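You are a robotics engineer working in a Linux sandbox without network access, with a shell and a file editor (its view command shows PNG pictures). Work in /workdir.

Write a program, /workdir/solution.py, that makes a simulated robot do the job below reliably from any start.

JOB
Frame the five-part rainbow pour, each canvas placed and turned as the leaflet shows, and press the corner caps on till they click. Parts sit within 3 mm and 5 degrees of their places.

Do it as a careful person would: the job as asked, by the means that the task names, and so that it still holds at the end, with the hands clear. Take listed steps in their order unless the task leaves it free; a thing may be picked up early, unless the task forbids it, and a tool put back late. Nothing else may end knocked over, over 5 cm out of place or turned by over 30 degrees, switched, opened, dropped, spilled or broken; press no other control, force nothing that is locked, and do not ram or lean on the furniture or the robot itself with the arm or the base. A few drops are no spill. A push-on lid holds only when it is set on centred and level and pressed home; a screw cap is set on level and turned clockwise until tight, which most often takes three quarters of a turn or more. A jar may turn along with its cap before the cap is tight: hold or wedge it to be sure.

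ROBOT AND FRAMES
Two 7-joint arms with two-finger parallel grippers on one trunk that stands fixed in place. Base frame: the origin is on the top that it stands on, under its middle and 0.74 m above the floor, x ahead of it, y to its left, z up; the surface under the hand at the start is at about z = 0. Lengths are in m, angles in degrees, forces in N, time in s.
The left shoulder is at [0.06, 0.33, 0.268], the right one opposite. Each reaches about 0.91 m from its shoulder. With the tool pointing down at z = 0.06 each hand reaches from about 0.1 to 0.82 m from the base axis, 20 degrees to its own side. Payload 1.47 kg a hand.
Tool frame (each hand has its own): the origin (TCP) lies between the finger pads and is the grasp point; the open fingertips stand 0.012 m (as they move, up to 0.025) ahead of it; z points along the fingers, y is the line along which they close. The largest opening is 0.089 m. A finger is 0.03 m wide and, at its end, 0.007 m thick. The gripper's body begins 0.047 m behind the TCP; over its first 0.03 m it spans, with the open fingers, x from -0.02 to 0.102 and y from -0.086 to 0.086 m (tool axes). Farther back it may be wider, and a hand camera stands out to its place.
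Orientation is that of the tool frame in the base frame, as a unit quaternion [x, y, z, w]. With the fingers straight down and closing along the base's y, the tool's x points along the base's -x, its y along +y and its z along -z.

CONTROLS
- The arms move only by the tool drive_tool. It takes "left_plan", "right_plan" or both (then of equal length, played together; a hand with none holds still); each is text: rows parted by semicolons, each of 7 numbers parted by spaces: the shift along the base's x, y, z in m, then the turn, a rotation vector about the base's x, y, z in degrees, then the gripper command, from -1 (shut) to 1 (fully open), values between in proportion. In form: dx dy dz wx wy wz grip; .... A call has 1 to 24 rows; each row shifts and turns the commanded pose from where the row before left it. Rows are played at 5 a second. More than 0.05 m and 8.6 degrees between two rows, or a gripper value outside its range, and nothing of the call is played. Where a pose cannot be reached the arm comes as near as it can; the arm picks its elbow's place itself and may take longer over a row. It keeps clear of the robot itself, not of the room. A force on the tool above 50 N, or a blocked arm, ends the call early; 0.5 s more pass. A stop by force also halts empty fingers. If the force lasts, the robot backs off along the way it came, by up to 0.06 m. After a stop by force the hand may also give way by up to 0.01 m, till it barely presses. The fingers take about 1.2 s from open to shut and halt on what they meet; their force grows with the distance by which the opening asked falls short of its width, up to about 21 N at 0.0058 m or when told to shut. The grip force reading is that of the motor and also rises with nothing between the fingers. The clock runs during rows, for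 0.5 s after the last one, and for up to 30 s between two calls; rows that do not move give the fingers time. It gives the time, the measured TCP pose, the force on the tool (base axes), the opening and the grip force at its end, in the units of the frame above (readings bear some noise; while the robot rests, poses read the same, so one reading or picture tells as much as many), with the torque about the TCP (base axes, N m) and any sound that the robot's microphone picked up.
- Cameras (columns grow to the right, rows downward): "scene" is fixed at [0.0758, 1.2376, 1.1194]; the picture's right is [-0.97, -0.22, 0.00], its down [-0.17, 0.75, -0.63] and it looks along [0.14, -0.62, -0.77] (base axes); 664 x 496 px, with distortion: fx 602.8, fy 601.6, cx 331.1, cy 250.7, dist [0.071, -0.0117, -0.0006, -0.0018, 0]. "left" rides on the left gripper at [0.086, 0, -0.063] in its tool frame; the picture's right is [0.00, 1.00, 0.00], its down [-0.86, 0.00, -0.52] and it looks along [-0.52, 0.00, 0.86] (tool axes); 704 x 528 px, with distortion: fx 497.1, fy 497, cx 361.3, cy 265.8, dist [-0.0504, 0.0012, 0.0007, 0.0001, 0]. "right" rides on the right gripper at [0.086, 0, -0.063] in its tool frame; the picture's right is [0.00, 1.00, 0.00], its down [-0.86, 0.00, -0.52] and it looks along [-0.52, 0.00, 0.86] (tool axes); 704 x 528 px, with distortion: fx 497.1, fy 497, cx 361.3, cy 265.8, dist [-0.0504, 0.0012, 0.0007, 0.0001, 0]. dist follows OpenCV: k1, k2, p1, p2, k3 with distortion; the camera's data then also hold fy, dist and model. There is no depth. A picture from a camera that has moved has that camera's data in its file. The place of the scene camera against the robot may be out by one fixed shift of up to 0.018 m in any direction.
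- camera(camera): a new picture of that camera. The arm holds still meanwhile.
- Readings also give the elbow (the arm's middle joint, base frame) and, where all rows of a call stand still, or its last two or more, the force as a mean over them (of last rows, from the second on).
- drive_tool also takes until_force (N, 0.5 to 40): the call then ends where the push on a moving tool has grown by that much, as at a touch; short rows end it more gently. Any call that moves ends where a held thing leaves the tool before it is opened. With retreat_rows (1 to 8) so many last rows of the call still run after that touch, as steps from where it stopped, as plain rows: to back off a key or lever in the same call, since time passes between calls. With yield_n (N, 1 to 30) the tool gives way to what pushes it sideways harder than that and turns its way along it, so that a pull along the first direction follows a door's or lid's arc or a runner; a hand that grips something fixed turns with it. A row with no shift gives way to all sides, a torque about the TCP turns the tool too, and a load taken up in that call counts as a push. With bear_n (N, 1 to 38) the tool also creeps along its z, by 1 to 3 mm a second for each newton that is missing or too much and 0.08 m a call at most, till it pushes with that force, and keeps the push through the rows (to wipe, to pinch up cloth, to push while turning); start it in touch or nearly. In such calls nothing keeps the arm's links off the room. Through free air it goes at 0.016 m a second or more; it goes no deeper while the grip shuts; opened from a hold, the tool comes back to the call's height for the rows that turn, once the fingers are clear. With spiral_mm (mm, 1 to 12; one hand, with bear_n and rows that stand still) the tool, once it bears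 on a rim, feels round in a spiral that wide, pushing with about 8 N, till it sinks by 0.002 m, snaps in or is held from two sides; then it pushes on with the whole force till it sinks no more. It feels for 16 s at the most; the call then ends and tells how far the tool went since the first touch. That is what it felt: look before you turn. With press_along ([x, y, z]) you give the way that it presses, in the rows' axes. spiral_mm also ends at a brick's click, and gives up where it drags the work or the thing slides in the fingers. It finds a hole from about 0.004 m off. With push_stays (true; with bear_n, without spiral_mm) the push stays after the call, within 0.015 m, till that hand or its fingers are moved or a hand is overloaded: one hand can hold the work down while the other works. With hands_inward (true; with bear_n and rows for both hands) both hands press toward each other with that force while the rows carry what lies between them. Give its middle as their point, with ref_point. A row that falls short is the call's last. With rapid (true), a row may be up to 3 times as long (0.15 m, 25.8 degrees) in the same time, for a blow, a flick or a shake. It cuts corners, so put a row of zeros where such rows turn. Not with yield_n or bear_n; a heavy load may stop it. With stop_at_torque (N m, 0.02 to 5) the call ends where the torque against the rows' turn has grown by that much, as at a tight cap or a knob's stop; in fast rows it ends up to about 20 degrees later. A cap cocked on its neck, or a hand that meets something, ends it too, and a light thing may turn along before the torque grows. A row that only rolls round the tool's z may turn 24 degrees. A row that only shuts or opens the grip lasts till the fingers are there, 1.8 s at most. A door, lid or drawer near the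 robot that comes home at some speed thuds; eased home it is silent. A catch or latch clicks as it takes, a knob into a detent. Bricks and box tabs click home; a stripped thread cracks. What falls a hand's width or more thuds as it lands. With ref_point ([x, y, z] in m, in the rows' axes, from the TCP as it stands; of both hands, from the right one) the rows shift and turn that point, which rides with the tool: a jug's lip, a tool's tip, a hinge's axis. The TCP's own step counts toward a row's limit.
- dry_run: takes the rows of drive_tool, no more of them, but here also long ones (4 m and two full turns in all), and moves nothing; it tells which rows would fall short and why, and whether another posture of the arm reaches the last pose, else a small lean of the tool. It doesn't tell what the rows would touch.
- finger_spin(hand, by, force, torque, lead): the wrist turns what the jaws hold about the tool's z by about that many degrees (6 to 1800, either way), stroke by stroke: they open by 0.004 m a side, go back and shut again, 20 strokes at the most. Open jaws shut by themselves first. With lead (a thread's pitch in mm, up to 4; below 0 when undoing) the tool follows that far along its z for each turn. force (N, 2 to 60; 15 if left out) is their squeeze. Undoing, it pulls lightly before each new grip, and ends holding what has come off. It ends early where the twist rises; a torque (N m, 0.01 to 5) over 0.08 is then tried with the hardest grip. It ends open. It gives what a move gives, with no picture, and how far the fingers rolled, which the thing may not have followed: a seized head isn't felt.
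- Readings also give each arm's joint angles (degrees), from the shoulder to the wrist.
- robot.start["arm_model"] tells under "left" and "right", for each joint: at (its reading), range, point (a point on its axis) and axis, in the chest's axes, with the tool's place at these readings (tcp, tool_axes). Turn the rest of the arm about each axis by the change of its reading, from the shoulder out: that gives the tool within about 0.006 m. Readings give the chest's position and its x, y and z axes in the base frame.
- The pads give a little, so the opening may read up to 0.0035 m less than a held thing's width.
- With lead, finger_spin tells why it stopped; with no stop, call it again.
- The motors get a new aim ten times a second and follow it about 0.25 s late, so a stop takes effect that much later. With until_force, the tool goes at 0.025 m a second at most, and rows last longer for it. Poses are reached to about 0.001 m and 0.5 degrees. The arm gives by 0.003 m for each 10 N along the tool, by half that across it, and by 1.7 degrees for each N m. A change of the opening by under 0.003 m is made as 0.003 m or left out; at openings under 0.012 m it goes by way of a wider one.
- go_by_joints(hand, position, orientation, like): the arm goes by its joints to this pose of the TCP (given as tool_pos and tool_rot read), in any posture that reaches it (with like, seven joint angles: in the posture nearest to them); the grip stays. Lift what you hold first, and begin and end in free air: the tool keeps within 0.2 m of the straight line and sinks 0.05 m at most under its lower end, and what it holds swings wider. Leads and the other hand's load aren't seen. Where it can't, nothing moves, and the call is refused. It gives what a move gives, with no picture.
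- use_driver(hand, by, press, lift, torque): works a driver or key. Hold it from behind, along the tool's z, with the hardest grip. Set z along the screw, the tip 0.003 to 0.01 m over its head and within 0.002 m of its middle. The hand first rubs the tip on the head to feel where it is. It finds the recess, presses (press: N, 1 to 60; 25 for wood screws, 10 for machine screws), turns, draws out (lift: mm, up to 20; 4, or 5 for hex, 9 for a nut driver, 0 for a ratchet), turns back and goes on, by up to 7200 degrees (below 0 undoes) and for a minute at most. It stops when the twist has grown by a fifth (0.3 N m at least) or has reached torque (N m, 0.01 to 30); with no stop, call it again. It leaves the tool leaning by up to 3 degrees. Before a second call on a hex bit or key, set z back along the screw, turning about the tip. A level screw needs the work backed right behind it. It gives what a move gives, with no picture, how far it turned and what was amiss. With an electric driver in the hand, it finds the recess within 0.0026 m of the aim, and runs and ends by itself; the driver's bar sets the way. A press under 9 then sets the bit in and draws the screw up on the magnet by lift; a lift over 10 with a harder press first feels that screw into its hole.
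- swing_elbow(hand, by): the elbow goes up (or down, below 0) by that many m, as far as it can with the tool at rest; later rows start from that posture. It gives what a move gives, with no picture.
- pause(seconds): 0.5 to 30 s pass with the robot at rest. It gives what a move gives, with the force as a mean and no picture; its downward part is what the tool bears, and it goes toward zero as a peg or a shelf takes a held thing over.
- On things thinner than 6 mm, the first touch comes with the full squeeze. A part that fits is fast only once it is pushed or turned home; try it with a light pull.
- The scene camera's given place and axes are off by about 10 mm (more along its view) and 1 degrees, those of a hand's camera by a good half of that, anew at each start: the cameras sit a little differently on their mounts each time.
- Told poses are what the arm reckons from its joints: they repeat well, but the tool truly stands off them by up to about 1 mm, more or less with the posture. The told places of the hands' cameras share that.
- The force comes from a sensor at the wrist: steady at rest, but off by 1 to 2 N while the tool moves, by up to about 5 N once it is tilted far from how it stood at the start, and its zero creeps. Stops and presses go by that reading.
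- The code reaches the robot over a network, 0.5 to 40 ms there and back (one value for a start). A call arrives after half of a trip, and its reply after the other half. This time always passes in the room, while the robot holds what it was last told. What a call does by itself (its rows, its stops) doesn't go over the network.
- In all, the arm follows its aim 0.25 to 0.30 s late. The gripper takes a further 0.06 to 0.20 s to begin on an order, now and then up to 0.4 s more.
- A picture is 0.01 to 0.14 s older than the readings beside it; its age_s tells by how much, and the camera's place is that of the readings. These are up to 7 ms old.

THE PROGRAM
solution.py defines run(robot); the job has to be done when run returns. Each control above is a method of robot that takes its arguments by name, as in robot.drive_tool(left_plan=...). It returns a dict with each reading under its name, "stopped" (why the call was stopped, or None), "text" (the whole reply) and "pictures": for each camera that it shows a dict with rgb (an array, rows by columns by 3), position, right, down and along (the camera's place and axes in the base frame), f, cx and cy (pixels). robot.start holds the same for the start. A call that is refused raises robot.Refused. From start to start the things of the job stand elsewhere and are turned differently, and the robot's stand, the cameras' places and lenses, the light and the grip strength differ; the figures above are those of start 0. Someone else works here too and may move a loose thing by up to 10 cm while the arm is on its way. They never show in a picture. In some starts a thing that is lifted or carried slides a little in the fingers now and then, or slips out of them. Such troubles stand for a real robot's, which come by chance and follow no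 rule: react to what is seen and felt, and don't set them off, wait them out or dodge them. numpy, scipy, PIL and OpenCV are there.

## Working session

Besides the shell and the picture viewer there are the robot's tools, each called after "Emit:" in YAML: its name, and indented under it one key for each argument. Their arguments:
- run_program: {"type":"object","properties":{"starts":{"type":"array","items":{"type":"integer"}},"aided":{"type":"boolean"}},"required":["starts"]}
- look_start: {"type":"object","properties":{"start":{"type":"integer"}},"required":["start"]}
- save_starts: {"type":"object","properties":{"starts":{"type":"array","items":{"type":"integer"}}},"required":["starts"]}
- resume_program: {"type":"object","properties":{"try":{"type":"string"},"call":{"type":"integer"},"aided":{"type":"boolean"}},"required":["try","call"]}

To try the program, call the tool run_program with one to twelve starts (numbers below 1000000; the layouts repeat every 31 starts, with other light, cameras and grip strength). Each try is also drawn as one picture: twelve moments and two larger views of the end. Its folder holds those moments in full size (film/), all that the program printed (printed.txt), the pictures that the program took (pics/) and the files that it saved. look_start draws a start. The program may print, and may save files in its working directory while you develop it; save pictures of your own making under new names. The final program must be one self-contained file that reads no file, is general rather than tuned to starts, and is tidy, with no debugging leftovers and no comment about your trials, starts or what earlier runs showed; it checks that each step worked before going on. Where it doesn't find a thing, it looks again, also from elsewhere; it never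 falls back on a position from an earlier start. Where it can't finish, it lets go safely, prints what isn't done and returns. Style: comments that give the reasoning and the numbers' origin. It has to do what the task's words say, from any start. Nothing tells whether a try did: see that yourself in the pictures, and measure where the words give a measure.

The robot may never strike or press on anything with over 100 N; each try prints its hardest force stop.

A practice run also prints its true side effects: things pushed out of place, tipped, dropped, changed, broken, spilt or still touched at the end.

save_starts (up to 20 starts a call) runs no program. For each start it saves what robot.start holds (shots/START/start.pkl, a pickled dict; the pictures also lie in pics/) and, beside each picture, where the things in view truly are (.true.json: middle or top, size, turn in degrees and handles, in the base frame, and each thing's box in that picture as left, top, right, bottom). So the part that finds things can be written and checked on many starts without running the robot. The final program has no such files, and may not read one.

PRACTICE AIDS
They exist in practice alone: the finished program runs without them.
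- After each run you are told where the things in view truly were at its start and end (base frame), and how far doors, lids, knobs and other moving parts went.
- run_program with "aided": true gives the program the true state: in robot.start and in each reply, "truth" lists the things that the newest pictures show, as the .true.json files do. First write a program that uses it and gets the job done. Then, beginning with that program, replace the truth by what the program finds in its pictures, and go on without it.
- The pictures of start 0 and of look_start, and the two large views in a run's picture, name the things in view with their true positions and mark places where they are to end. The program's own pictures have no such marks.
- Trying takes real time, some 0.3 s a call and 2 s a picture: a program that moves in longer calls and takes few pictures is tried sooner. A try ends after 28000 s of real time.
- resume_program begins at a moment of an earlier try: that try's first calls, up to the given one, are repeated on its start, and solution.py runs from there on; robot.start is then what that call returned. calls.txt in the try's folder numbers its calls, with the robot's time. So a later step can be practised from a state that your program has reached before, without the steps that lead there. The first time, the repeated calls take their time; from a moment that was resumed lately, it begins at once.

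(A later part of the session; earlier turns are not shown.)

```bash
cd /workdir && cat src/50_arm.py src/60_table.py
```

```text
# ---------------------------------------------------------------- moving an arm

class Setback(Exception):
    """A step did not go as planned. The job looks at how things stand and tries anew."""


class Arm:
    """One arm with its gripper and camera."""

    def __init__(self, robot, side, room, readings):
        self.robot, self.side, self.room, self.readings = robot, side, room, readings
        self.chain = Chain(side)
        self.other = None
        self.mount, self.calibrated = MOUNT, False
        self.aim, self.opening = self.pose, self.width  # as last commanded
        self.part, self.hold = None, None  # what it holds, and its pose in the tool's frame
        self.clicks = 0  # heard during this arm's moves
        self.refused = []  # postures that the robot would not take

    def read(self, name):
        return np.array(self.readings[f"{self.side}_{name}"], float)

    @property
    def pose(self):
        return pose(self.read("tool_pos"), Rotation.from_quat(self.read("tool_rot")).as_matrix())

    @property
    def posture(self):
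        return self.read("joint angles") * DEG * self.chain.signs

    @property
    def width(self):
        return float(np.clip(self.read("grip_width"), 0, OPEN))

    def balls(self):
        return self.chain.balls(self.posture, self.width)

    def planner(self, opening=None, shape=None, hold=None, other_rests=False):
        """A planner for the arm as it is, or as it will be with another opening and load."""
        if shape is None and self.part:
            shape, hold = self.part.shape, self.hold
        load = () if shape is None else carry(hold, shape.rim(0.025, 0))
        other = self.other.chain.balls(self.other.rest(), OPEN) if other_rests else self.other.balls()
        return Planner(self.chain, self.room, other, self.width if opening is None else opening,
                       load, self.refused)

    def rest(self):
        """Folded up on the arm's outer side, with the tips well above the table."""
        return DEG * np.array([85 * self.chain.outward, -44, 0, 163, 0, 61, 0])

    def call(self, control, **arguments):
        reply = getattr(self.robot, control)(**arguments)
        self.readings.update(reply)
        self.clicks += any(word in str(reply.get("heard")) for word in ("snap", "click"))
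        return reply

    def travel(self, posture, tool=None):
        """Go to a posture on a free path; the other arm makes way if there is none."""
        planner = self.planner()
        if not planner.is_free(self.posture, posture) and not self.other.part:
            alone = self.planner(other_rests=True)
            if alone.is_free(self.posture, posture) or planner.slack(posture[None], 0)[0] < 0.02:
                self.other.follow(self.other.planner().path(self.other.posture, self.other.rest()))
        self.follow(self.planner().path(self.posture, posture), tool)

    def follow(self, path, tool=None):
        if path is None:
            raise Setback(f"the {self.side} arm has no free path")
        stops = [q for a, b in zip(path, path[1:]) for q in self.legs(a, b)]
        for k, posture in enumerate(stops):
            goal = tool if tool is not None and k == len(stops) - 1 else self.chain.tool(posture)
            try:
                reply = self.call(
                    "go_by_joints", hand=self.side, position=goal[:3, 3].tolist(),
                    orientation=Rotation.from_matrix(goal[:3, :3]).as_quat().tolist(),
                    like=(posture * self.chain.signs / DEG).tolist())
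            except self.robot.Refused:
                self.refused += [posture, stops[-1]]
                raise Setback(f"the robot refused a posture of the {self.side} arm") from None
            self.arrive(goal, reply)

    def legs(self, a, b):
        """Cut a joint move till the tool bulges by under 45 mm, which go_by_joints takes as it is."""
        ends = self.chain.links(np.array([a, (a + b) / 2, b]))[-1][0]
        bulge = (ends[1] - (ends[0] + ends[2]) / 2) * (0.3, 0.3, 1)
        return [b] if norm(bulge) < 0.045 else self.legs(a, (a + b) / 2) + self.legs((a + b) / 2, b)

    def arrive(self, goal, reply):
        shift, turn = between(self.pose, goal)
        give = 0.4 * MM * norm(self.read("force"))  # the arm yields by about 0.3 mm a newton
        if reply["stopped"] or norm(shift) > 4 * MM + give or norm(turn) > 4 * DEG:
            self.aim = self.pose
            if not reply["stopped"]:
                self.refused.append(self.posture)
            raise Setback(f"{self.side} arm: {reply['stopped'] or 'it fell short of its aim'}")
        self.aim = goal

    def rows(self, goals, step):
        rows = []
        for start, goal in zip([self.aim, *goals], goals):
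            shift, turn = between(start, goal)
            count = int(max(1, np.ceil(norm(shift) / step), np.ceil(norm(turn) / (8 * DEG))))
            rows += [np.append(shift, turn / DEG) / count] * count
        return rows

    def play(self, rows, **options):
        grip = np.clip(2 * self.opening / OPEN - 1, -1, 1)
        plan = "; ".join(" ".join(f"{v:.6f}" for v in (*row, grip)) for row in rows)
        return self.call("drive_tool", **{f"{self.side}_plan": plan}, **options)

    def drive(self, *goals, step=0.02):
        """Move straight from pose to pose, by `step` a row at most."""
        self.arrive(goals[-1], self.play(self.rows(goals, step)))

    def weigh(self, *goals, step=0.004):
        """Move, stand still, and return the steady force and torque."""
        self.arrive(goals[-1], self.play(self.rows(goals, step) + [np.zeros(6)] * 2))
        return np.append(self.read("force"), self.read("wrist_torque"))

    def feel(self, goal, force, step=0.005):
        """Move straight toward a pose, and tell whether a touch ended the move first."""
        reply = self.play(self.rows([goal], step), until_force=force)
        if reply["stopped"] and "as much as was asked" in reply["stopped"]:
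            self.aim = pose(self.pose[:3, 3], goal[:3, :3])
            return True
        self.arrive(goal, reply)
        return False

    def grip(self, opening):
        if abs(opening - self.opening) > 0.1 * MM:
            self.opening = opening
            self.play([np.zeros(6)])

    def look(self):
        picture = self.robot.camera(camera=self.side)["pictures"][self.side]
        own = list(zip(self.balls(), RADII))[:-9]  # the hand itself is behind its camera
        return View(picture, self, own + list(zip(self.other.balls(), RADII)))

    def viewpoint(self, points, distance, headings, tilts=(31, 15, 0, 48, -14)):
        """Cost, posture and pose of the best place to see the points from, or None.

        A heading is the way from the TCP to its camera. The tool is tilted about the line along
        which it closes; at 31 degrees the camera looks straight down.
        """
        planner, middle, offers = self.planner(other_rests=True), np.mean(points, 0), []
        for heading, tilt, far in itertools.product(headings, tilts, (1, 0.8, 1.25)):
            camera = pose(turn=rot(2, heading + np.pi) @ rot(1, tilt * DEG) @ FINGERS_DOWN) @ MOUNT
            # The aim lies a little above the picture's middle, away from the fingers.
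            camera[:3, 3] = middle - far * distance * camera[:3, :3] @ (0, -0.12, 1)
            x, y, z = carry(inv(camera), points).T
            framed = (np.abs(x) < np.where(y > 0.1 * z, 0.26, 0.64) * z) & (np.abs(y) < 0.48 * z)
            rays = np.linspace(points, camera[:3, 3], 24)[1:]
            blocked = (self.room.gaps(rays, unknown=False).min(0) < 0.004) | (
                norm(rays[..., None, :] - planner.other) < RADII + 0.015).any((0, 2)) | (
                norm(rays - self.chain.shoulder) < 0.08).any(0)
            missed = np.mean(~framed | blocked)
            if missed < 0.7:
                offers.append((10 * missed + 2 * (missed > 0) + (abs(tilt - 28) / 35) ** 2
                               + 2 * abs(far - 1), camera @ inv(MOUNT)))
        best = None
        for cost, tool in sorted(offers, key=lambda offer: offer[0]):
            if best and cost > best[0]:
                break
            posture = planner.posture(tool, floor=CARRY_HEIGHT + 0.01)
            if posture is not None:
                cost += 0.6 * strain(posture) + 0.15 * np.abs(posture - self.posture).max()
                if best is None or cost < best[0]:
                    best = cost, posture, tool
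        return best


# ---------------------------------------------------------------- knowing the table

HEADINGS = np.arange(0, 360, 30) * DEG
ALONE = np.eye(4)


class Table:
    """Where everything lies, found and kept up to date with the two hands' cameras."""

    def __init__(self, arms, room):
        self.arms, self.room = arms, room
        self.board, self.tape = Part("board"), Part("tape")
        self.parts = [Part("canvas", colour) for colour in COLOURS] + [
            Part(kind) for kind in ["long rail"] * 2 + ["short rail"] * 2 + ["cap"] * 4]
        self.seated = {}  # each part that sits on the board, and its pose in the board's frame
        self.views = []  # of the latest search
        self.top = np.vstack([BASES, (0, 0)])  # places that are known to be on the table

    def known(self, but=()):
        return [p for p in [self.board, self.tape] + self.parts
                if p.pose is not None and p not in but]

    def frame(self):
        """The board and what sits on it, as one rigid group."""
        return [(self.board.shape, ALONE)] + [(p.shape, on) for p, on in self.seated.items()]

    def put(self, part, place):
        part.pose = place
        corners = carry(place, part.shape.rim(1, 0))[:, :2]
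        self.top = cv2.convexHull(np.vstack([self.top, corners]).astype(np.float32))[:, 0]
        if part is not self.tape:
            self.room.widen(corners)
        if part is self.board:
            for seated, on in self.seated.items():
                seated.pose = place @ on

    def lose(self, part):
        if part.pose is not None:
            part.last_seen, part.pose = part.pose, None

    def measure(self, part, views, leeway, start=None, **options):
        """Fit a part's outline; for the board, that of all that sits on it too."""
        whole = part is self.board
        hiders = [(p.shape, p.pose) for p in self.known([part, *(self.seated if whole else ())])]
        hiders += [(v.arm.part.shape, v.tool @ v.arm.hold) for v in views if v.arm.part]
        return fit(views, self.frame() if whole else [(part.shape, ALONE)],
                   part.pose if start is None else start, leeway, hiders, **options)

    def look_at(self, points, distance, arms=None, headings=HEADINGS, **options):
        """A picture of some points, by the arm that gets there best; None if neither does."""
        offers = [(arm.viewpoint(points, distance, headings, **options), arm)
                  for arm in arms or self.arms]
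        offers = [(offer[0] + norm(np.mean(points, 0) - arm.chain.shoulder), arm, *offer[1:])
                  for offer, arm in offers if offer]
        for _, arm, posture, tool in sorted(offers, key=lambda offer: offer[0]):
            try:
                arm.travel(posture, tool)
            except Setback as setback:
                print("A viewpoint is left out:", setback)
                continue
            if arm.planner(OPEN).slack(posture[None], CARRY_HEIGHT)[0] > 0:
                arm.grip(OPEN)  # wide open, the fingers hide least
            return arm.look()
        return None

    # ---- finding

    def board_pattern(self):
        """The board's pattern, less what the seated parts hide, and with their own colours."""
        groups = []
        for bits, points in pattern(self.board):
            for part, on in self.seated.items():
                gap = box_gap(carry(inv(on), points), part.shape.centre, part.shape.half)
                points = points[gap > (0.012 if bits == DARK else 0.002)]
            if len(points):
                groups.append((bits, points))
        own = [(pattern(p)[0][0], carry(on, pattern(p)[0][1])) for p, on in self.seated.items()]
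        if not own:
            return groups
        anything = functools.reduce(lambda a, b: a | b, [bits for bits, _ in own], DARK)
        return [(anything, pattern(self.board)[0][1])] + groups + own

    def take_in(self, view, wanted):
        """Find the wanted parts in a picture. Returns places of their colours that are left over."""
        leftover = []
        for name in dict.fromkeys(part.name for part in wanted):
            alike = [part for part in wanted if part.name == name and part.pose is None]
            while alike:
                part = alike.pop()
                solids = [carry(p.pose, piece) for p in self.known() for piece in p.shape.pieces]
                if self.room.leaflet is not None:
                    solids.append(carry(self.room.leaflet, LEAFLET_CORNERS * (1, 0.85, 1)))
                classes = np.where(view.cover(solids, 2) & view.shown, PLAIN, view.classes)
                groups = self.board_pattern() if part is self.board else pattern(part)
                places, others = spot(view, classes.astype(np.uint8), part, groups)
                if not any(self.accept(part, view, place) for place in places):
                    if part is not self.tape:
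                        leftover += [(part, p) for p in others + [p[:3, 3] for p in places]]
                    break
        return leftover

    def accept(self, part, view, place):
        """Take a find if the picture shows nearly all of it and its outline lies on edges."""
        if view.lookup(view.shown, view.pixels(carry(place, part.shape.rim(0.01, 0.01)))).mean() < 0.9:
            return False
        turn = 0 if part.kind in ("cap", "tape") else 0.25 / part.shape.half.max()
        result = self.measure(part, [view], spread(4, 4, 0 if view.arm.calibrated else 6, yaw=turn),
                              place)
        reach = min(norm(result.pose[:2, 3] - arm.chain.shoulder[:2]) for arm in self.arms)
        if result.share < 0.7 or reach > 0.9:  # true finds show 0.8 and more, false ones about 0.5
            return False
        self.put(part, flat(*result.pose[:2, 3], yaw_of(result.pose)))
        return True

    def search(self, wanted, around=(0.38, 0.1), reuse=False):
        """Look over the table, outward from a place, till the leaflet and these parts are found.

        Patches of a wanted colour are looked at first. A second round looks from closer by and
        from other sides.
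        """
        def missing():
            return self.room.leaflet is None or any(p.pose is None for p in wanted)

        earlier, self.views = self.views if reuse else [], []
        for distance, headings in ((0.52, HEADINGS), (0.36, HEADINGS + 15 * DEG)):
            unseen = grid(np.arange(-0.06, 0.85, 0.04), span(1.08, 55), 0.01)
            reach = np.minimum(*(norm((unseen - arm.chain.shoulder)[:, :2]) for arm in self.arms))
            unseen, leads, followed = unseen[reach < 0.8], [], [np.full(3, 9.0)]
            while missing():
                unseen = unseen[self.room.gaps(unseen, unknown=False) > 0.01]
                leads = [(part, p) for part, p in leads if part.pose is None and self.is_bare(p)
                         and norm(np.array(followed) - p).min() > 0.05]
                if earlier:
                    view = earlier.pop(0)
                elif leads:
                    part, place = leads.pop(np.argmin([norm(p[:2] - around) for _, p in leads]))
                    followed.append(place)
                    size = min(part.shape.half.max(), 0.1) + 0.01
                    view = self.look_at(place + grid(span(size, 3), span(size, 3), 0),
                                        distance * (0.6 + 4 * size), headings=headings)
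                elif len(unseen):
                    worth = np.exp(-norm(unseen[:, :2] - around) / 0.15)
                    close = norm(unseen[:, None] - unseen) < 0.28 * distance
                    chosen = close[np.argmax(close @ worth)]
                    view = self.look_at(unseen[chosen], distance, headings=headings)
                    unseen = unseen[~chosen]
                else:
                    break
                if view:
                    self.views.append(view)
                    if self.room.leaflet is None:
                        self.room.set_leaflet(spot_leaflet(view))
                    leads += self.take_in(view, [self.tape] + wanted)
                    inner = cv2.erode(view.shown.astype(np.uint8), np.ones((41, 41), np.uint8))
                    steep = unit(view.camera[:3, 3] - unseen)[:, 2] > 0.6
                    unseen = unseen[~(steep & (view.lookup(inner, view.pixels(unseen)) > 0))]
        return not missing()

    def is_bare(self, point):
        """Whether a place lies within reach and clear of all that is known."""
        reach = min(norm((point - arm.chain.shoulder)[:2]) for arm in self.arms)
        return (reach < 0.82 and point[0] > -0.08 and self.room.gaps(point, unknown=False) > 0
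                and self.gaps(point[None])[0] > 0.005)

    def gaps(self, points, but=()):
        """Distance of points from the known parts, on the level."""
        gaps = [box_gap(carry(inv(p.pose), points)[:, :2], p.shape.centre[:2], p.shape.half[:2])
                for p in self.known(but)]
        return np.min(gaps + [np.ones(len(points))], 0)

    def has_room(self, part, place):
        """Whether a part can be laid at a place, with 30 mm round it for the fingers."""
        rim = carry(place, part.shape.rim(0.015, 0.01))
        return (self.gaps(rim, [part]).min() > 0.03 and self.room.gaps(rim).min() > 0.04 and all(
            cv2.pointPolygonTest(self.top, (float(x), float(y)), True) > -0.02 for x, y, _ in rim))

    def calibrate(self, arm):
        """Find how the camera sits on the hand, by seeing the board from several sides.

        The mount may be off by 10 mm and half a degree, and the pins leave 0.5 mm of play.
        """
        blocks = carry(self.board.pose, grid(np.arange(-2, 3) * PITCH, 0, BLOCK_TOP))
        middle = blocks[np.argmin(np.abs(norm((blocks - arm.chain.shoulder)[:, :2]) - 0.36)
                                  + 0.3 * norm(blocks - blocks[2]))]
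        away = np.arctan2(*(middle - arm.chain.shoulder)[1::-1])
        views = [self.look_at(middle + grid(span(0.02, 2), span(0.02, 2), 0), distance, [arm],
                              away + DEG * (turn + span(30, 5)), tilts=tilts)
                 for distance, turn, tilts in ((0.36, -100, (15, 0, 31)), (0.18, -110, (0, 15)),
                                               (0.2, 0, (0, 15, 31)), (0.18, 110, (0, 15)),
                                               (0.32, 90, (15, 0, 31)))]
        views = [view for view in views if view]
        if len(views) < 3:
            raise Setback(f"the {arm.side} camera cannot see the board from enough sides")
        # One view alone first: that leaves the others within the reach of the edge search.
        for some, board, mount in ((views[:1], spread(4, 4, yaw=0.6), spread(1, 1, 6, 0.1, 0.1, 0.1)),
                                   (views, spread(3, 3, yaw=0.4), spread(3, 3, 3, 0.4, 0.4, 0.4)),
                                   (views, spread(2, 2, yaw=0.3), spread(2, 2, 2, 0.3, 0.3, 0.3))):
            result = self.measure(self.board, some, board, mount_leeway=mount)
            arm.mount = arm.mount @ result.mount
            self.put(self.board, result.pose)
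        if result.share < 0.6:
            arm.mount = MOUNT
            raise Setback(f"the {arm.side} camera's pictures of the board do not agree")
        arm.calibrated = True
        self.views += views
```

```bash
cd /workdir && cat src/70_handling.py src/80_job.py
```

```text
# ---------------------------------------------------------------- picking up and carrying

# How each kind is held: the width between the pads; the opening to come down and to let go with,
# which fits the 16 mm between a canvas and a rail; the opening to hold with; the height of the
# tips over the part's foot; the headings; and places along the part with what each one costs.
# A canvas gives in the grip and then no longer fits its block, so it is only pressed by 2 mm.
Grip = collections.namedtuple("Grip", "width loose tight tips headings offsets")
GRIPS = {
    "canvas": Grip(0.05, 0.057, 0.0478, 0.0035, (90, -90), {0: 0, 0.02: 0.5}),
    "long rail": Grip(0.018, 0.026, 0, 0.005, (0, 180), {0: 0, 0.02: 0.8, 0.04: 2.5}),
    "short rail": Grip(0.018, 0.026, 0, 0.005, (0, 180), {0: 0, 0.025: 0.4, 0.05: 1.2}),
    "cap": Grip(0.016, 0.026, 0, 0.003, range(0, 360, 30), {0: 0}),
}
# Close to the robot or the leaflet, the tool leans about the line along which it closes.
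LEANS = {0: 0, 12: 0.9, 24: 2.5, 36: 4.5}
RISE = 0.065  # a part is lifted and lowered straight over this height
Grasp = collections.namedtuple("Grasp", "cost tool")  # tool: its pose in the part's frame


def both_ways(costs):
    return [(s * value, cost) for value, cost in costs.items() for s in ((1, -1) if value else (1,))]


def grasps(kind):
    """The ways to hold a part, the cheapest first."""
    grip, found = GRIPS[kind], []
    for heading, (offset, a), (lean, b) in itertools.product(
            grip.headings, both_ways(grip.offsets), both_ways(LEANS)):
        # Leaning turns about the middle of the pads' touch, and lifts their low corner clear.
        touch = (grip.tips + 2 * SHAPES[kind].half[2]) / 2
        ahead = (touch - grip.tips - 0.015 * abs(np.sin(lean * DEG))) / np.cos(lean * DEG)
        found.append(Grasp(a + b, flat(0, 0, heading * DEG)
                           @ pose((offset, 0, touch), rot(1, lean * DEG) @ FINGERS_DOWN)
                           @ pose((0, 0, ahead - fingertip(grip.width)))))
    return sorted(found, key=lambda grasp: grasp.cost)


class Handling:
    """Takes parts from where they lie to where they are wanted."""

    def __init__(self, table):
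        self.table, self.arms = table, table.arms
        self.costs = {}  # of strokes, kept while nothing moves

    def fingers_fit(self, part, tool):
        """Whether the fingers, loosely open round a part, keep 1.5 mm off all other parts."""
        points = [carry(p.pose, p.shape.skin) for p in self.table.known([part])
                  if norm(p.pose[:2, 3] - tool[:2, 3]) < p.shape.half.max() + 0.1]
        points = carry(inv(tool), np.vstack(points + [UP]))
        return all(box_gap(points, centre, half).min() > 1.5 * MM
                   for centre, half, _ in fingers(GRIPS[part.kind].loose).boxes)

    def stroke(self, arm, part, grasp, place):
        """Posture and cost for an arm to hold a part so at a place; None if it cannot."""
        tool = place @ grasp.tool
        if norm((tool[:3, 3] - arm.chain.shoulder)[:2]) > 0.87 or not self.fingers_fit(part, tool):
            return None
        planner = arm.planner(GRIPS[part.kind].loose, part.shape, inv(grasp.tool), other_rests=True)
        return planner.stroke(tool, RISE)

    def cost(self, arm, part, grasp, place):
        key = (arm.side, part.kind, *np.round(place @ grasp.tool, 3).ravel())
        if key not in self.costs:
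            stroke = self.stroke(arm, part, grasp, place)
            self.costs[key] = stroke[1] if stroke else np.inf
        return self.costs[key]

    def best_move(self, part, *stations):
        """The cheapest (cost, arm, grasp, places) that serves one of each station's places."""
        best = (np.inf, None, None, None)
        for grasp, arm in itertools.product(grasps(part.kind), self.arms):
            cost, places = grasp.cost, []
            for station in stations:
                if cost >= best[0] - 0.3:
                    break
                costs = [self.cost(arm, part, grasp, place) for place in station]
                cost, places = cost + min(costs), places + [station[np.argmin(costs)]]
            else:
                best = min(best, (cost, arm, grasp, places), key=lambda move: move[0])
        return best

    def hover(self, arm, part, grasp, place):
        stroke = self.stroke(arm, part, grasp, place)
        if stroke is None:
            raise Setback(f"the {arm.side} arm cannot get at the {part.name}")
        arm.travel(stroke[0], raised(place @ grasp.tool, RISE))

    def remeasure(self, part, views):
        """Measure a lying part anew; if it is not where it was, it counts as lost."""
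        turn = 0 if part.kind == "cap" else 0.15 / part.shape.half.max()
        result = self.table.measure(part, views, spread(2.5, 2.5, yaw=turn))
        if result.share < 0.6:
            self.table.lose(part)
            raise Setback(f"the {part.name} is no longer where it was")
        self.table.put(part, result.pose)

    def pick(self, arm, part, grasp):
        grip, views = GRIPS[part.kind], []
        if part.kind == "long rail":  # from over its middle, the camera sees neither end
            end = min(carry(part.pose, grid((-PIN_X, PIN_X), 0, 0.01)),
                      key=lambda p: abs(norm((p - arm.chain.shoulder)[:2]) - 0.42))
            heading = yaw_of(part.pose @ grasp.tool)
            views = [self.table.look_at(end + grid(span(0.012, 2), span(0.012, 2), 0), 0.17, [arm],
                                        heading + DEG * span(40, 5))]
        if arm.opening > grip.loose:
            arm.grip(grip.loose)
        self.hover(arm, part, grasp, part.pose)
        arm.grip(grip.loose)
        view = arm.look()
        self.remeasure(part, [view])
        if views and views[0]:
            self.remeasure(part, views + [view])
        goal = part.pose @ grasp.tool
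        arm.drive(raised(goal, 0.025))
        if arm.feel(goal, 6):
            self.table.lose(part)
            raise Setback(f"the fingers met something on their way down to the {part.name}")
        arm.grip(grip.tight)
        if abs(arm.width - grip.width) > 3.5 * MM:
            self.table.lose(part)
            raise Setback(f"the fingers did not close on the {part.name}")
        # The jaws centre the part and turn it square; along them it stays where it lay.
        shift, turn = between(inv(grasp.tool), inv(arm.pose) @ part.pose)
        arm.part, arm.hold = part, inv(grasp.tool)
        arm.hold = pose(arm.hold[:3, 3] + shift * (1, 0, 1), rot(1, turn[1]) @ arm.hold[:3, :3])
        self.table.lose(part)
        arm.drive(raised(goal, RISE))

    def free_place(self, part, holders):
        """The nearest free place where each of these (arm, grasp) can hold the part with ease."""
        near = (part.last_seen if part.pose is None else part.pose)[:3, 3]
        spots = grid(np.arange(0.15, 0.7, 0.025), span(0.7, 57), 0)
        reach = [norm((spots - arm.chain.shoulder)[:, :2]) for arm, _ in holders]
        spots = spots[np.argsort(0.15 * norm(spots - near) + np.abs(np.array(reach) - 0.4).max(0))]
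        places = (flat(x, y, yaw) for x, y, _ in spots for yaw in np.arange(8) * 45 * DEG)
        best = np.inf, None
        for count, place in enumerate(p for p in places if self.table.has_room(part, p)):
            cost = sum(self.cost(arm, part, grasp, place) for arm, grasp in holders)
            best = min(best, (cost, place), key=lambda offer: offer[0])
            if best[0] < 0.02 * count or count > 1500:  # the longer it takes, the less choosy
                break
        if best[1] is None:
            raise Setback(f"there is no free place for the {part.name}")
        return best[1]

    def lay_down(self, arm, place):
        part = arm.part
        self.hover(arm, part, Grasp(0, inv(arm.hold)), place)
        self.check_hold(arm, arm.look())
        arm.drive(raised(place, 0.02) @ inv(arm.hold))
        arm.feel(place @ inv(arm.hold), 4)
        self.let_go(arm)

    def let_go(self, arm):
        part = arm.part
        self.table.put(part, arm.pose @ arm.hold)
        arm.grip(GRIPS[part.kind].loose)
        arm.part = None
        arm.drive(raised(arm.aim, RISE))

    def check_hold(self, arm, view):
        """Measure how the part sits in the fingers. It can only slide and swing between the pads."""
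        pads = pose((0, 0, 0.018))
        things = [(arm.part.shape, inv(pads) @ arm.hold)]
        firm, slid = (fit([view], things, view.tool @ pads, leeway) for leeway in (
            spread(0.7, 0.4, 0.3, 0.1, 0.2, 0.15), spread(4, 0.4, 2.5, 0.1, 4, 0.15)))
        result = slid if slid.share > firm.share + 0.12 else firm
        trace("hold", firm.share, slid.share, *(np.concatenate(between(pads, inv(view.tool) @ r.pose)) / spread(1, 1, 1, 1, 1, 1) for r in (firm, slid)))
        if result.share < 0.4:
            raise Setback(f"the {arm.part.name} is not seen in the fingers")
        arm.hold = inv(view.tool) @ result.pose @ things[0][1]

    def check_board(self, view):
        result = self.table.measure(self.table.board, [view], spread(2, 2, 0.5, yaw=0.4))
        trace("board", result.share, np.concatenate(between(self.table.board.pose, result.pose))[[0, 1, 2, 5]] / (MM, MM, MM, DEG), result.doubt[[0, 1, 2, 5]] / (MM, MM, MM, DEG))
        if result.share < 0.45:
            self.table.lose(self.table.board)
            raise Setback("the board is no longer where it was")
        self.table.put(self.table.board, result.pose)


# ---------------------------------------------------------------- fitting the parts

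# How high over its seat a part first meets its block or pins, and the turns that leave it alike.
ENTRY = {"canvas": BLOCK_TOP - BOARD_TOP, "long rail": PIN_TOP - BOARD_TOP,
         "short rail": PIN_TOP - BOARD_TOP - RAIL_HEIGHT / 2,
         "cap": PIN_TOP - BOARD_TOP - RAIL_HEIGHT}
ALIKE = {"canvas": (0,), "long rail": (0, 180), "short rail": (0, 180), "cap": range(0, 360, 30)}


class Assembly(Handling):
    """Sets parts into their seats on the board."""

    def places(self, part, seat):
        return [self.table.board.pose @ seat.pose @ flat(0, 0, turn * DEG)
                for turn in ALIKE[part.kind]]

    def sight(self, arm, on_board):
        """Measure the held part and the board in one picture, so that the camera's own errors
        drop out, and return the part's place."""
        view = arm.look()
        self.check_hold(arm, view)
        self.check_board(view)
        return self.table.board.pose @ on_board

    def set_in(self, arm, seat, place):
        part, on_board = arm.part, inv(self.table.board.pose) @ place
        self.hover(arm, part, Grasp(0, inv(arm.hold)), place)
        place = self.sight(arm, on_board)
        arm.drive(raised(place, ENTRY[part.kind] + 5 * MM) @ inv(arm.hold))
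        # A canvas has 2 mm of play round its block, and is held too lightly to feel with.
        place = self.sight(arm, on_board) if part.kind == "canvas" else self.thread(arm, on_board)
        # A cap drops freely to 2 mm over the rail; it would slide in the fingers if pushed on.
        arm.feel(raised(place, 2.5 * MM if part.kind == "cap" else 0.5 * MM) @ inv(arm.hold), 6)
        trace("down", (inv(place) @ arm.pose @ arm.hold)[:3, 3] / MM)
        self.let_go(arm)
        self.check_seat(part, seat, on_board, arm.look())

    def thread(self, arm, on_board):
        """Get the held part's holes onto the pins, and return the place at which they went on.

        A hole takes its pin from about 0.7 mm off, and the arm misses its aim by nearly as much.
        So the part is lowered 2 mm past the pins' tops. If it bears on them, it is rubbed to and
        fro under that light push, and else tried again a little farther along.
        """
        kind = arm.part.kind
        lever = arm.part.shape.holes[1][0] if arm.part.shape.holes else 0
        if lever:  # turning sweeps both holes across their pins; the arm turns by 0.5 degrees at least
            rub = [flat(0, 0, s * max(1.4 * MM / lever, 0.55 * DEG)) for s in (1, 1, -1, -1, 0)]
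            tries = [(x, 0) for x in (0, 0.9, -0.9, 0, 1.8, -1.8, 2.7, -2.7)]
        else:
            rub = [pose(MM * rot(2, turn * DEG)[0]) for turn in range(0, 361, 45)] + [ALONE]
            tries = [(0, 0), (0, 0), (1, 0), (-1, 0), (0, 1), (0, -1)]
        for x, y in tries:
            place = self.sight(arm, on_board) @ flat(x * MM, y * MM)
            above, on = (raised(place, ENTRY[kind] + depth) for depth in (3.5 * MM, -2.2 * MM))
            free = arm.weigh(above @ inv(arm.hold))
            for moves in ([ALONE], rub):
                load = arm.weigh(*(on @ move @ inv(arm.hold) for move in moves)) - free
                # Resting, the readings scatter by 0.2 N and 0.03 N m; a pin bears 2 N and more.
                trace("peck", x, y, (inv(on) @ arm.pose @ arm.hold)[:3, 3] / MM, load[:3] @ place[:3, :3], load[3:] @ place[:3, :3])
                if load[2] < 1.0 and abs(load[3:] @ place[:3, 1]) < 0.14:
                    load = arm.weigh(raised(on, -2 * MM) @ inv(arm.hold)) - free
                    trace("deeper", load[:3] @ place[:3, :3], load[3:] @ place[:3, :3])
                    if load[2] < 2.0 and abs(load[3:] @ place[:3, 1]) < 0.17:
                        return place
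            arm.drive(above @ inv(arm.hold))
        raise Setback(f"the {kind} does not find its way onto the pins")

    def check_seat(self, part, seat, on_board, view):
        """Count a part as seated if its outline lies level at the seat's height and place."""
        self.check_board(view)
        place = self.table.board.pose @ on_board
        turn = 0 if part.kind == "cap" else 0.07 / part.shape.half.max()
        result = self.table.measure(part, [view], spread(1.2, 1.2, 0.6, yaw=turn),
                                    raised(place, 1.5 * MM * (part.kind == "cap")))
        shift, turn = between(place, result.pose)
        trace("seat", result.share, shift / MM, turn[2] / DEG)
        if result.share < 0.55 or norm(shift[:2]) > 2.5 * MM or norm(turn) > 4 * DEG:
            self.table.lose(part)
            raise Setback(f"the {part.name} does not sit in its place")
        seat.part, part.pose = part, result.pose
        self.table.seated[part] = inv(self.table.board.pose) @ result.pose

    def press(self, seat):
        """Press a cap home with the shut fingertips, harder and harder till it clicks."""
        cap = seat.part
        arm = min(self.arms, key=lambda a: norm((a.pose - cap.pose)[:3, 3]))
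        if norm((arm.pose - raised(cap.pose, RISE))[:3, 3]) > 0.04:  # no hand is over it any more
            _, arm, grasp, _ = self.best_move(cap, [cap.pose])
            if arm is None:
                raise Setback("no arm gets at a cap to press it")
            self.hover(arm, cap, grasp, cap.pose)
            self.check_board(arm.look())
        arm.grip(0)
        top = carry(self.table.board.pose @ seat.pose, 2 * cap.shape.centre)
        goal = pose(top, arm.aim[:3, :3]) @ pose((0, 0, -fingertip(0)))
        high, clicks = arm.aim, arm.clicks
        free = arm.weigh(raised(goal, 6 * MM), step=0.02)[:3]
        force = np.zeros(3)
        # Push fits take up to 35 N, and the robot stops by itself at 50 N. The arm gives by
        # 0.4 mm a newton along the tool; giving way sideways keeps the push straight.
        for _ in range(16):
            goal = pose((*(0.12 * MM * force[:2]), -min(2.5, 0.4 * (45 - norm(force))) * MM)) @ goal
            force = arm.weigh(goal)[:3] - free
            trace("press", (arm.pose[:3, 3] + arm.pose[:3, 2] * fingertip(0) - top) / MM, force)
            if arm.clicks > clicks or norm(force) > 42:
                break
        arm.drive(raised(arm.pose, 6 * MM), high)
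        if arm.clicks == clicks:
            raise Setback("a cap did not click")
        seat.pressed = True
        self.table.seated[cap] = seat.pose


# ---------------------------------------------------------------- the job

class Job:
    def __init__(self, robot):
        self.room, readings = Room(), dict(robot.start)
        self.arms = [Arm(robot, side, self.room, readings) for side in ("left", "right")]
        self.arms[0].other, self.arms[1].other = self.arms[::-1]
        self.room.widen([arm.pose[:3, 3] for arm in self.arms])
        self.table = Table(self.arms, self.room)
        self.hands = Assembly(self.table)
        self.steps = leaflet_steps()
        self.surveyed = False

    def open_seats(self):
        """The seats still to be done in the leaflet's earliest unfinished step."""
        steps = ([seat for seat in step if not seat.done] for step in self.steps)
        return next((seats for seats in steps if seats), [])

    def survey(self):
        table = self.table
        if self.room.leaflet is None:  # till it is found, the hands stay above its height
            for arm in self.arms:
                arm.drive(raised(arm.aim, max(LEAFLET[2] + 0.07 - arm.aim[2, 3], 0)), step=0.04)
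        self.find_board()
        for arm in self.arms:
            if not arm.calibrated:
                table.calibrate(arm)
        table.search(table.parts, reuse=True)
        self.surveyed = True

    def find_board(self):
        board = self.table.board
        if board.pose is None:
            if not self.table.search([board]):
                raise Setback("the board or the leaflet is not to be found")
            # The bare board is the same both ways round: its top is the side toward the leaflet's.
            if not self.table.seated and abs(wrap(yaw_of(inv(self.room.leaflet) @ board.pose))) > np.pi / 2:
                self.table.put(board, board.pose @ flat(0, 0, np.pi))

    def advance(self):
        """Do the next thing that the state of the table calls for."""
        table, hands = self.table, self.hands
        hands.costs.clear()
        for arm in self.arms:
            self.free_hand(arm)
        if not self.surveyed:
            self.survey()
        self.find_board()
        seats = self.open_seats()
        for seat in seats:
            if seat.part:
                return hands.press(seat)
        parts = [p for p in table.parts if p not in table.seated and p.name in [s.name for s in seats]]
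        for part in parts:
            if part.pose is None:
                around = (table.board.pose if part.last_seen is None else part.last_seen)[:2, 3]
                if not table.search([part], around):
                    raise Setback(f"a {part.name} is not to be found")
        pairs = [(part, seat) for part in parts for seat in seats if part.name == seat.name]
        moves = [hands.best_move(part, [part.pose], hands.places(part, seat)) for part, seat in pairs]
        (cost, arm, grasp, places), (part, seat) = min(zip(moves, pairs), key=lambda m: m[0][0])
        if cost > 3:
            take, give = hands.best_move(part, [part.pose]), hands.best_move(part, hands.places(part, seat))
            trace("relay?", cost, take[0], give[0])
            if not np.isfinite(take[0] + give[0]):
                raise Setback(f"no arm gets at the {part.name} or its place")
            if cost > take[0] + give[0] + 3:  # worth laying it down and taking it anew
                place = hands.free_place(part, [take[1:3], give[1:3]])
                trace("== relay", part.name, take[1].side, give[1].side, place[:2, 3])
                hands.pick(take[1], part, take[2])
                return hands.lay_down(take[1], place)
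        trace("==", part.name, arm.side, cost, grasp.cost)
        hands.pick(arm, part, grasp)
        hands.set_in(arm, seat, places[1])

    def free_hand(self, arm):
        """After a setback: lift the hand clear, and lay down what it still holds."""
        if arm.part and abs(arm.width - GRIPS[arm.part.kind].width) > 3.5 * MM:
            arm.part.last_seen, arm.part = arm.pose, None
        if not arm.part and arm.opening < arm.width - MM:
            arm.grip(arm.width + 0.01)
        if arm.pose[2, 3] < 0.085:
            arm.drive(raised(arm.aim, 0.1 - arm.aim[2, 3]))
        if arm.part:
            self.hands.lay_down(arm, self.hands.free_place(arm.part, [(arm, Grasp(0, inv(arm.hold)))]))

    def finish(self):
        for arm in self.arms:
            try:
                self.free_hand(arm)
                arm.travel(arm.rest())
            except Setback as setback:
                print("While clearing the hands:", setback)
        left = [seat.name for step in self.steps for seat in step if not seat.done]
        print("Not done: " + ", ".join(left) if left else "The frame is finished.")


def run(robot):
    job, setbacks = Job(robot), 0
    while job.open_seats() and setbacks < 4:
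        try:
            job.advance()
        except Setback as setback:
            print("Setback:", setback)
            setbacks += 1
    job.finish()
```

```bash
cd /workdir && cat tmp/dev_head.py tmp/e_job.py && cat runs/014_start2/log.txt | cut -c1-220 | head -70
```

```text
# ======== DEV
import pickle, time
np.set_printoptions(precision=2, suppress=True, linewidth=200)
TRUTH={};NV=[0]
def tname(t): return t['name'].replace(' mini','').replace('frame ','').replace('corner ','').replace('backboard','board').replace('masking ','')
class Spy:
    def __init__(s,r): s.r=r;s.start=r.start;s.Refused=r.Refused;s.last=r.start;s.n=0
    def __getattr__(s,k):
        def f(**a):
            try: r=getattr(s.r,k)(**a)
            except s.Refused as e: print('   REFUSED',k,np.round(a.get('position',0),3),np.round(a.get('like',0)),'from',s.last[a.get('hand','left')+'_joint angles'],str(e)[:200]);raise
            s.n+=1
            if k=='camera':
                pickle.dump((r,s.last),open(f'v{NV[0]}.pkl','wb'));NV[0]+=1
                for t in r.get('truth') or []: TRUTH[tname(t),tuple(t['centre'])]=t
            else: s.last=r
            return r
        return f
def setup(robot):
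    robot=Spy(robot);room=Room();rd=dict(robot.start);arms=[Arm(robot,s,room,rd) for s in('left','right')];arms[0].other,arms[1].other=arms[::-1]
    room.widen([a.pose[:3,3] for a in arms]);return robot,room,arms,Table(arms,room)
def report(table):
    o=[]
    for p in [table.board]+table.parts:
        c=[t for (n,_),t in TRUTH.items() if n==p.name]
        if p.pose is None: o.append(p.name+' MISSING')
        elif c:
            e=min(norm(p.pose[:2,3]-t['centre'][:2]) for t in c);o.append('%.1f'%(e/MM) if e<.003 else '%s OFF %.0f'%(p.name,e/MM))
    print('errors',' '.join(o))
def trace(*a): print('   v%d'%(NV[0]-1),*[('%.2f'%x if isinstance(x,float) else x) for x in a])
def begin(robot):
    robot,room,arms,table=setup(robot)
    for a in arms: a.drive(raised(a.aim,max(0.34-a.aim[2,3],0)))
    table.search([table.board])
    for a in arms:
        table.calibrate(a);d=inv(MOUNT)@a.mount;print(d[:3,3]/MM,between(np.eye(4),d)[1]/DEG,table.board.pose[:2,3]/MM,yaw_of(table.board.pose)/DEG)
    table.search(table.parts,reuse=True);print('views',NV[0],'clock',robot.last['clock']);report(table)
    if abs(wrap(yaw_of(table.board.pose)-yaw_of(room.leaflet)))>np.pi/2: table.put(table.board,table.board.pose@flat(0,0,np.pi))
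    return robot,room,arms,table
def extra(l): return [x for x in l['text'].split('\n') if not x.startswith(('left_','right_','chest','clock')) and 'allow' not in x]
_run=run
def run(robot):
    import io,sys,traceback
    out=sys.stdout;sys.stdout=open('log.txt','w',buffering=1);t=time.process_time()
    try: _run(Spy(robot))
    except Exception: traceback.print_exc(file=sys.stdout)
    sys.stdout=out;L=[l for l in open('log.txt').read().split('\n') if not l.startswith('   v')];print('\n'.join(l[:150] for l in L[-8:]),'cpu %.0f'%(time.process_time()-t))
   v13 == blue canvas left 1.18 0
   v15 hold 0.64 0.77 [ 0.13  0.7   0.12  0.    0.02 -0.03] [-1.4  -0.45  3.92 -0.   -0.17 -0.08]
   v15 board 0.79 [-0.45  0.16 -0.23 -0.11] [0.07 0.14 0.11 0.05]
   v16 hold 0.73 0.75 [ 0.04  0.02 -0.04 -0.   -0.06 -0.02] [ 0.01  0.02 -0.02 -0.   -0.22 -0.03]
   v16 board 0.96 [-0.02 -0.39  0.52  0.14] [0.04 0.05 0.06 0.04]
   v16 down [-0.21  0.43  0.94]
   v17 board 0.85 [-0.06  0.36 -0.43 -0.2 ] [0.07 0.13 0.11 0.05]
   v17 seat 0.87 [-0.33 -0.25 -0.08] 0.14
   v17 == purple canvas left 1.18 0
   v19 hold 0.28 0.46 [ 1.58  0.04  0.12 -0.   -0.02  0.  ] [-5.65  0.16  1.71 -0.   -2.04  0.03]
   v19 board 0.70 [0.54 0.33 0.13 0.1 ] [0.06 0.17 0.11 0.06]
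   v20 hold 0.37 0.43 [ 1.48  0.    0.12 -0.   -0.02  0.01] [-0.51  0.35  3.98 -0.   -4.95  0.02]
Setback: the purple canvas is not seen in the fingers
   v21 hold 0.37 0.36 [ 1.48 -0.11  0.14  0.   -0.02 -0.  ] [ 0.89  0.06  1.83 -0.    0.92 -0.01]
Setback: the purple canvas is not seen in the fingers
   v22 hold 0.34 0.40 [ 1.49 -0.13  0.13  0.   -0.02 -0.  ] [ 1.61 -0.13 -0.47  0.   -1.37  0.  ]
Setback: the purple canvas is not seen in the fingers
   v23 hold 0.36 0.41 [ 1.48 -0.1   0.14 -0.   -0.02 -0.  ] [ 1.55 -0.06 -0.38  0.   -1.65  0.01]
Setback: the purple canvas is not seen in the fingers
   v24 hold 0.36 0.40 [ 1.48 -0.1   0.14 -0.   -0.02 -0.  ] [ 1.51 -0.06 -0.29 -0.   -1.65  0.01]
While clearing the hands: the purple canvas is not seen in the fingers
Not done: red canvas, yellow canvas, green canvas, purple canvas, long rail, long rail, short rail, short rail, cap, cap, cap, cap
```

```bash
cd /workdir && cat tmp/off.py tmp/pk.py tmp/load.py && ls runs/014_start2 | tr '\n' ' ' && grep -n camera runs/014_start2/calls.txt | tail -22 | cut -c1-100
```

```text
exec(open('/workdir/tmp/load.py').read())
from lay import layout
class FA:
    def __init__(s,side): s.side=side;s.mount=MOUNT.copy();s.chain=Chain(side);s.calibrated=False
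def mkview(pic,l,arm):
    h=arm.side;arm.pose=pose(l[h+'_tool_pos'],Rotation.from_quat(l[h+'_tool_rot']).as_matrix());arm.width=l[h+'_grip_width'];B=[]
    for s in('left','right'):
        c=Chain(s);b=list(zip(c.balls(np.array(l[s+'_joint angles'])*DEG*c.signs,l[s+'_grip_width']),RADII));B+=b[:-9] if s==h else b
    return View(pic,arm,B)
def loadview(f,arms):
    r,l=pickle.load(open(f,'rb'));h=list(r['pictures'])[0];return mkview(r['pictures'][h],l,arms[h])
PAL=np.zeros((256,3),'u1')
for i in range(256):
    cs=[c for b,c in((PLAIN,(200,200,200)),(DARK,(70,70,70)),(WOOD,(40,100,170)),(RED,(0,0,255)),(YELLOW,(0,255,255)),(GREEN,(0,200,0)),(BLUE,(255,0,0)),(PURPLE,(200,0,160))) if i&b]
    if cs: PAL[i]=np.mean(cs,0)
def draw(im,v,shape,T,col=(0,255,0)):
    _,u,_=outline_in(v,[(shape,np.eye(4))],inv(v.camera)@T,[])
    for p in u: cv2.circle(im,tuple(np.rint(p).astype(int)),1,col,-1)
def sheet(ims,cols,sc,f='/workdir/tmp/a.png'):
    ims=[cv2.resize(i,None,fx=sc,fy=sc,interpolation=cv2.INTER_AREA) for i in ims]
    while len(ims)%cols: ims.append(ims[0]*0)
    cv2.imwrite(f,np.vstack([np.hstack(ims[i:i+cols]) for i in range(0,len(ims),cols)]))
def tname(t): return t['name'].replace(' mini','').replace('frame ','').replace('corner ','').replace('backboard','board').replace('masking ','')
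import pickle,cv2,sys,numpy as np
D=sys.argv[1];cols=int(sys.argv[2]);sc=float(sys.argv[3]);ims=[]
for n in sys.argv[4:]:
    r,l=pickle.load(open(f'{D}/{n}.pkl','rb'))
    im=cv2.resize(list(r['pictures'].values())[0]['rgb'][...,::-1],None,fx=sc,fy=sc,interpolation=cv2.INTER_AREA);cv2.putText(im,n,(3,14),0,0.5,(255,0,255),1);ims.append(im)
while len(ims)%cols: ims.append(ims[0]*0)
cv2.imwrite('/workdir/tmp/a.png',np.vstack([np.hstack(ims[i:i+cols]) for i in range(0,len(ims),cols)]))
import glob,sys,pickle,time
sys.path.insert(0,'/workdir/tmp')
for _f in sorted(glob.glob('/workdir/src/*.py')): exec(compile(open(_f).read(),_f,'exec'))
np.set_printoptions(precision=3,suppress=True,linewidth=200)
calls.txt film film.png log.txt pics printed.txt solution.py v0.pkl v1.pkl v10.pkl v11.pkl v12.pkl v13.pkl v14.pkl v15.pkl v16.pkl v17.pkl v18.pkl v19.pkl v2.pkl v20.pkl v21.pkl v22.pkl v23.pkl v24.pkl v3.pkl v4.pkl v5.pkl v6.pkl v7.pkl v8.pkl v9.pkl 11:11 10.9 s camera
13:13 14.8 s camera
15:15 16.2 s camera
20:20 27.0 s camera
22:22 28.3 s camera
24:24 30.4 s camera
26:26 34.3 s camera
28:28 35.7 s camera
30:30 39.3 s camera
32:32 41.2 s camera
34:34 43.1 s camera
38:38 48.9 s camera
44:44 60.2 s camera
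46:46 61.5 s camera
50:50 65.1 s camera
52:52 69.3 s camera
58:58 76.6 s camera
60:60 77.9 s camera
63:63 82.2 s camera
65:65 84.0 s camera
67:67 85.1 s camera
69:69 86.0 s camera
```

```bash
cd /workdir && python3 tmp/pk.py runs/014_start2 3 0.75 v14 v15 v16 v18 v19 v20
```

```text
(no output)
```

View /workdir/tmp/a.png

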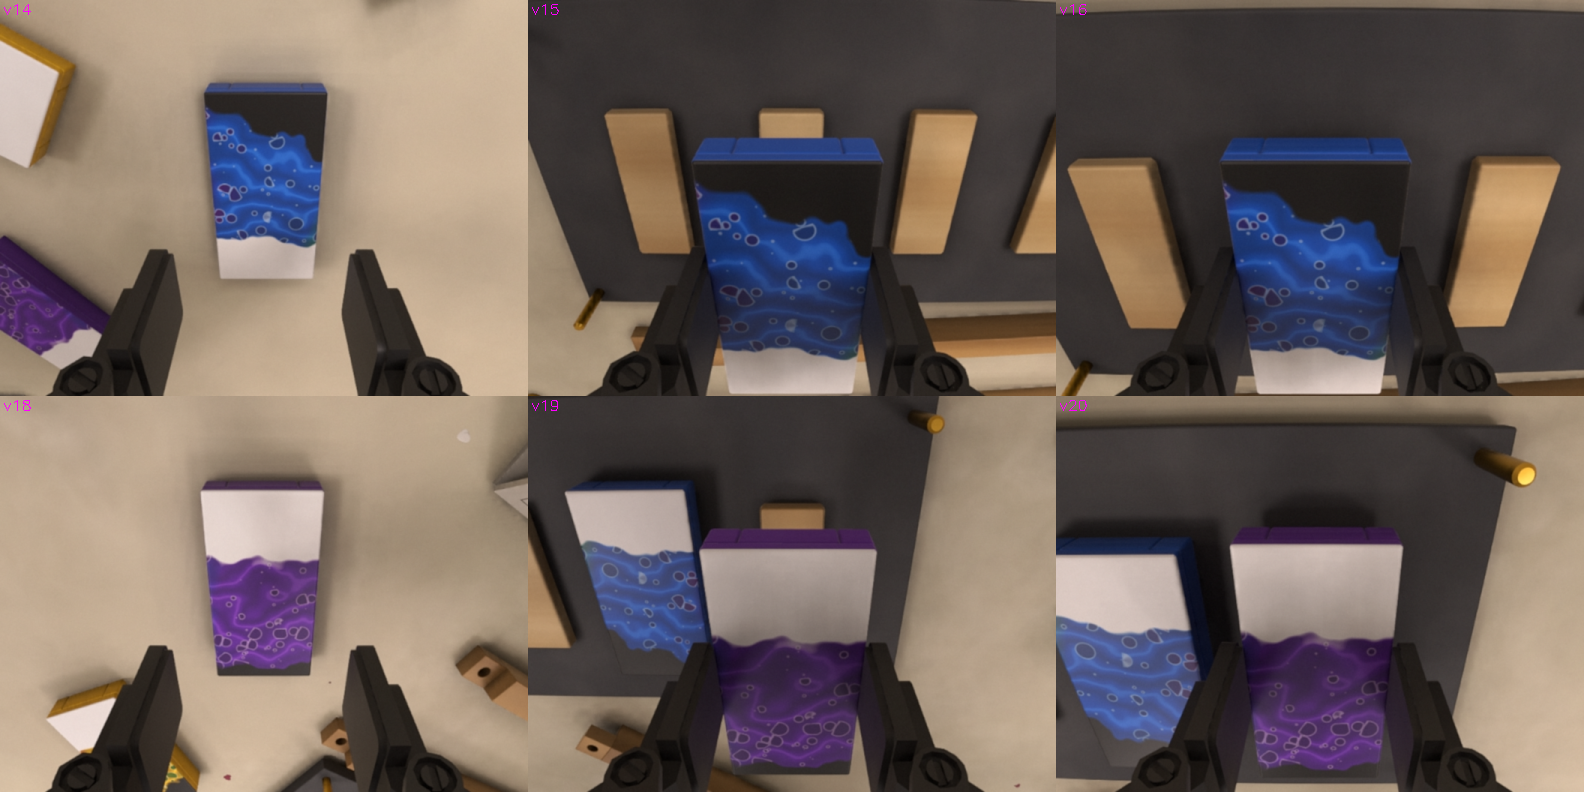

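```bash
cd /workdir && python3 -c "
import pickle
for n in range(14,22):
    r,l=pickle.load(open(f'runs/014_start2/v{n}.pkl','rb'));print(n,l['left_grip_width'],l['left_grip_force'],l['left_force'],l['left_tool_pos'])
"; sed -n 36,62p runs/014_start2/calls.txt | cut -c1-200
```

```text
14 0.0568 0.1 [-0.4, -0.4, 0.1] [0.4257, 0.5283, 0.0912]
15 0.0485 0.8 [0.1, -0.1, -0.1] [0.3127, 0.0201, 0.1012]
16 0.0485 0.4 [-0.3, -0.2, -0.2] [0.3111, 0.0208, 0.0531]
17 0.0572 0.0 [-0.2, 0.2, 0.3] [0.3113, 0.0204, 0.106]
18 0.0572 0.1 [0.0, 0.2, 0.2] [0.503, 0.3867, 0.0911]
19 0.0481 1.7 [0.3, -0.1, -0.1] [0.3083, -0.0476, 0.1019]
20 0.0481 1.6 [0.1, -0.7, 0.8] [0.314, -0.0473, 0.0527]
21 0.0481 1.6 [0.2, -0.2, 0.0] [0.4809, 0.349, 0.0941]
36 46.9 s go_by_joints
37 48.8 s go_by_joints
38 48.9 s camera
39 50.1 s drive_tool
40 51.6 s drive_tool
41 52.6 s drive_tool
42 54.0 s drive_tool
43 60.2 s go_by_joints
44 60.2 s camera
45 61.5 s drive_tool
46 61.5 s camera
47 62.8 s drive_tool
48 63.7 s drive_tool
49 65.1 s drive_tool
50 65.1 s camera
51 69.3 s go_by_joints
52 69.3 s camera
53 70.5 s drive_tool
54 72.1 s drive_tool
55 73.2 s drive_tool
56 74.6 s drive_tool
57 76.6 s go_by_joints
58 76.6 s camera
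59 77.9 s drive_tool
60 77.9 s camera
61 79.1 s drive_tool
62 82.2 s go_by_joints
```

```bash
cd /workdir && python3 tmp/pk.py runs/014_start2 2 1.3 v16 v20
```

```text
(no output)
```

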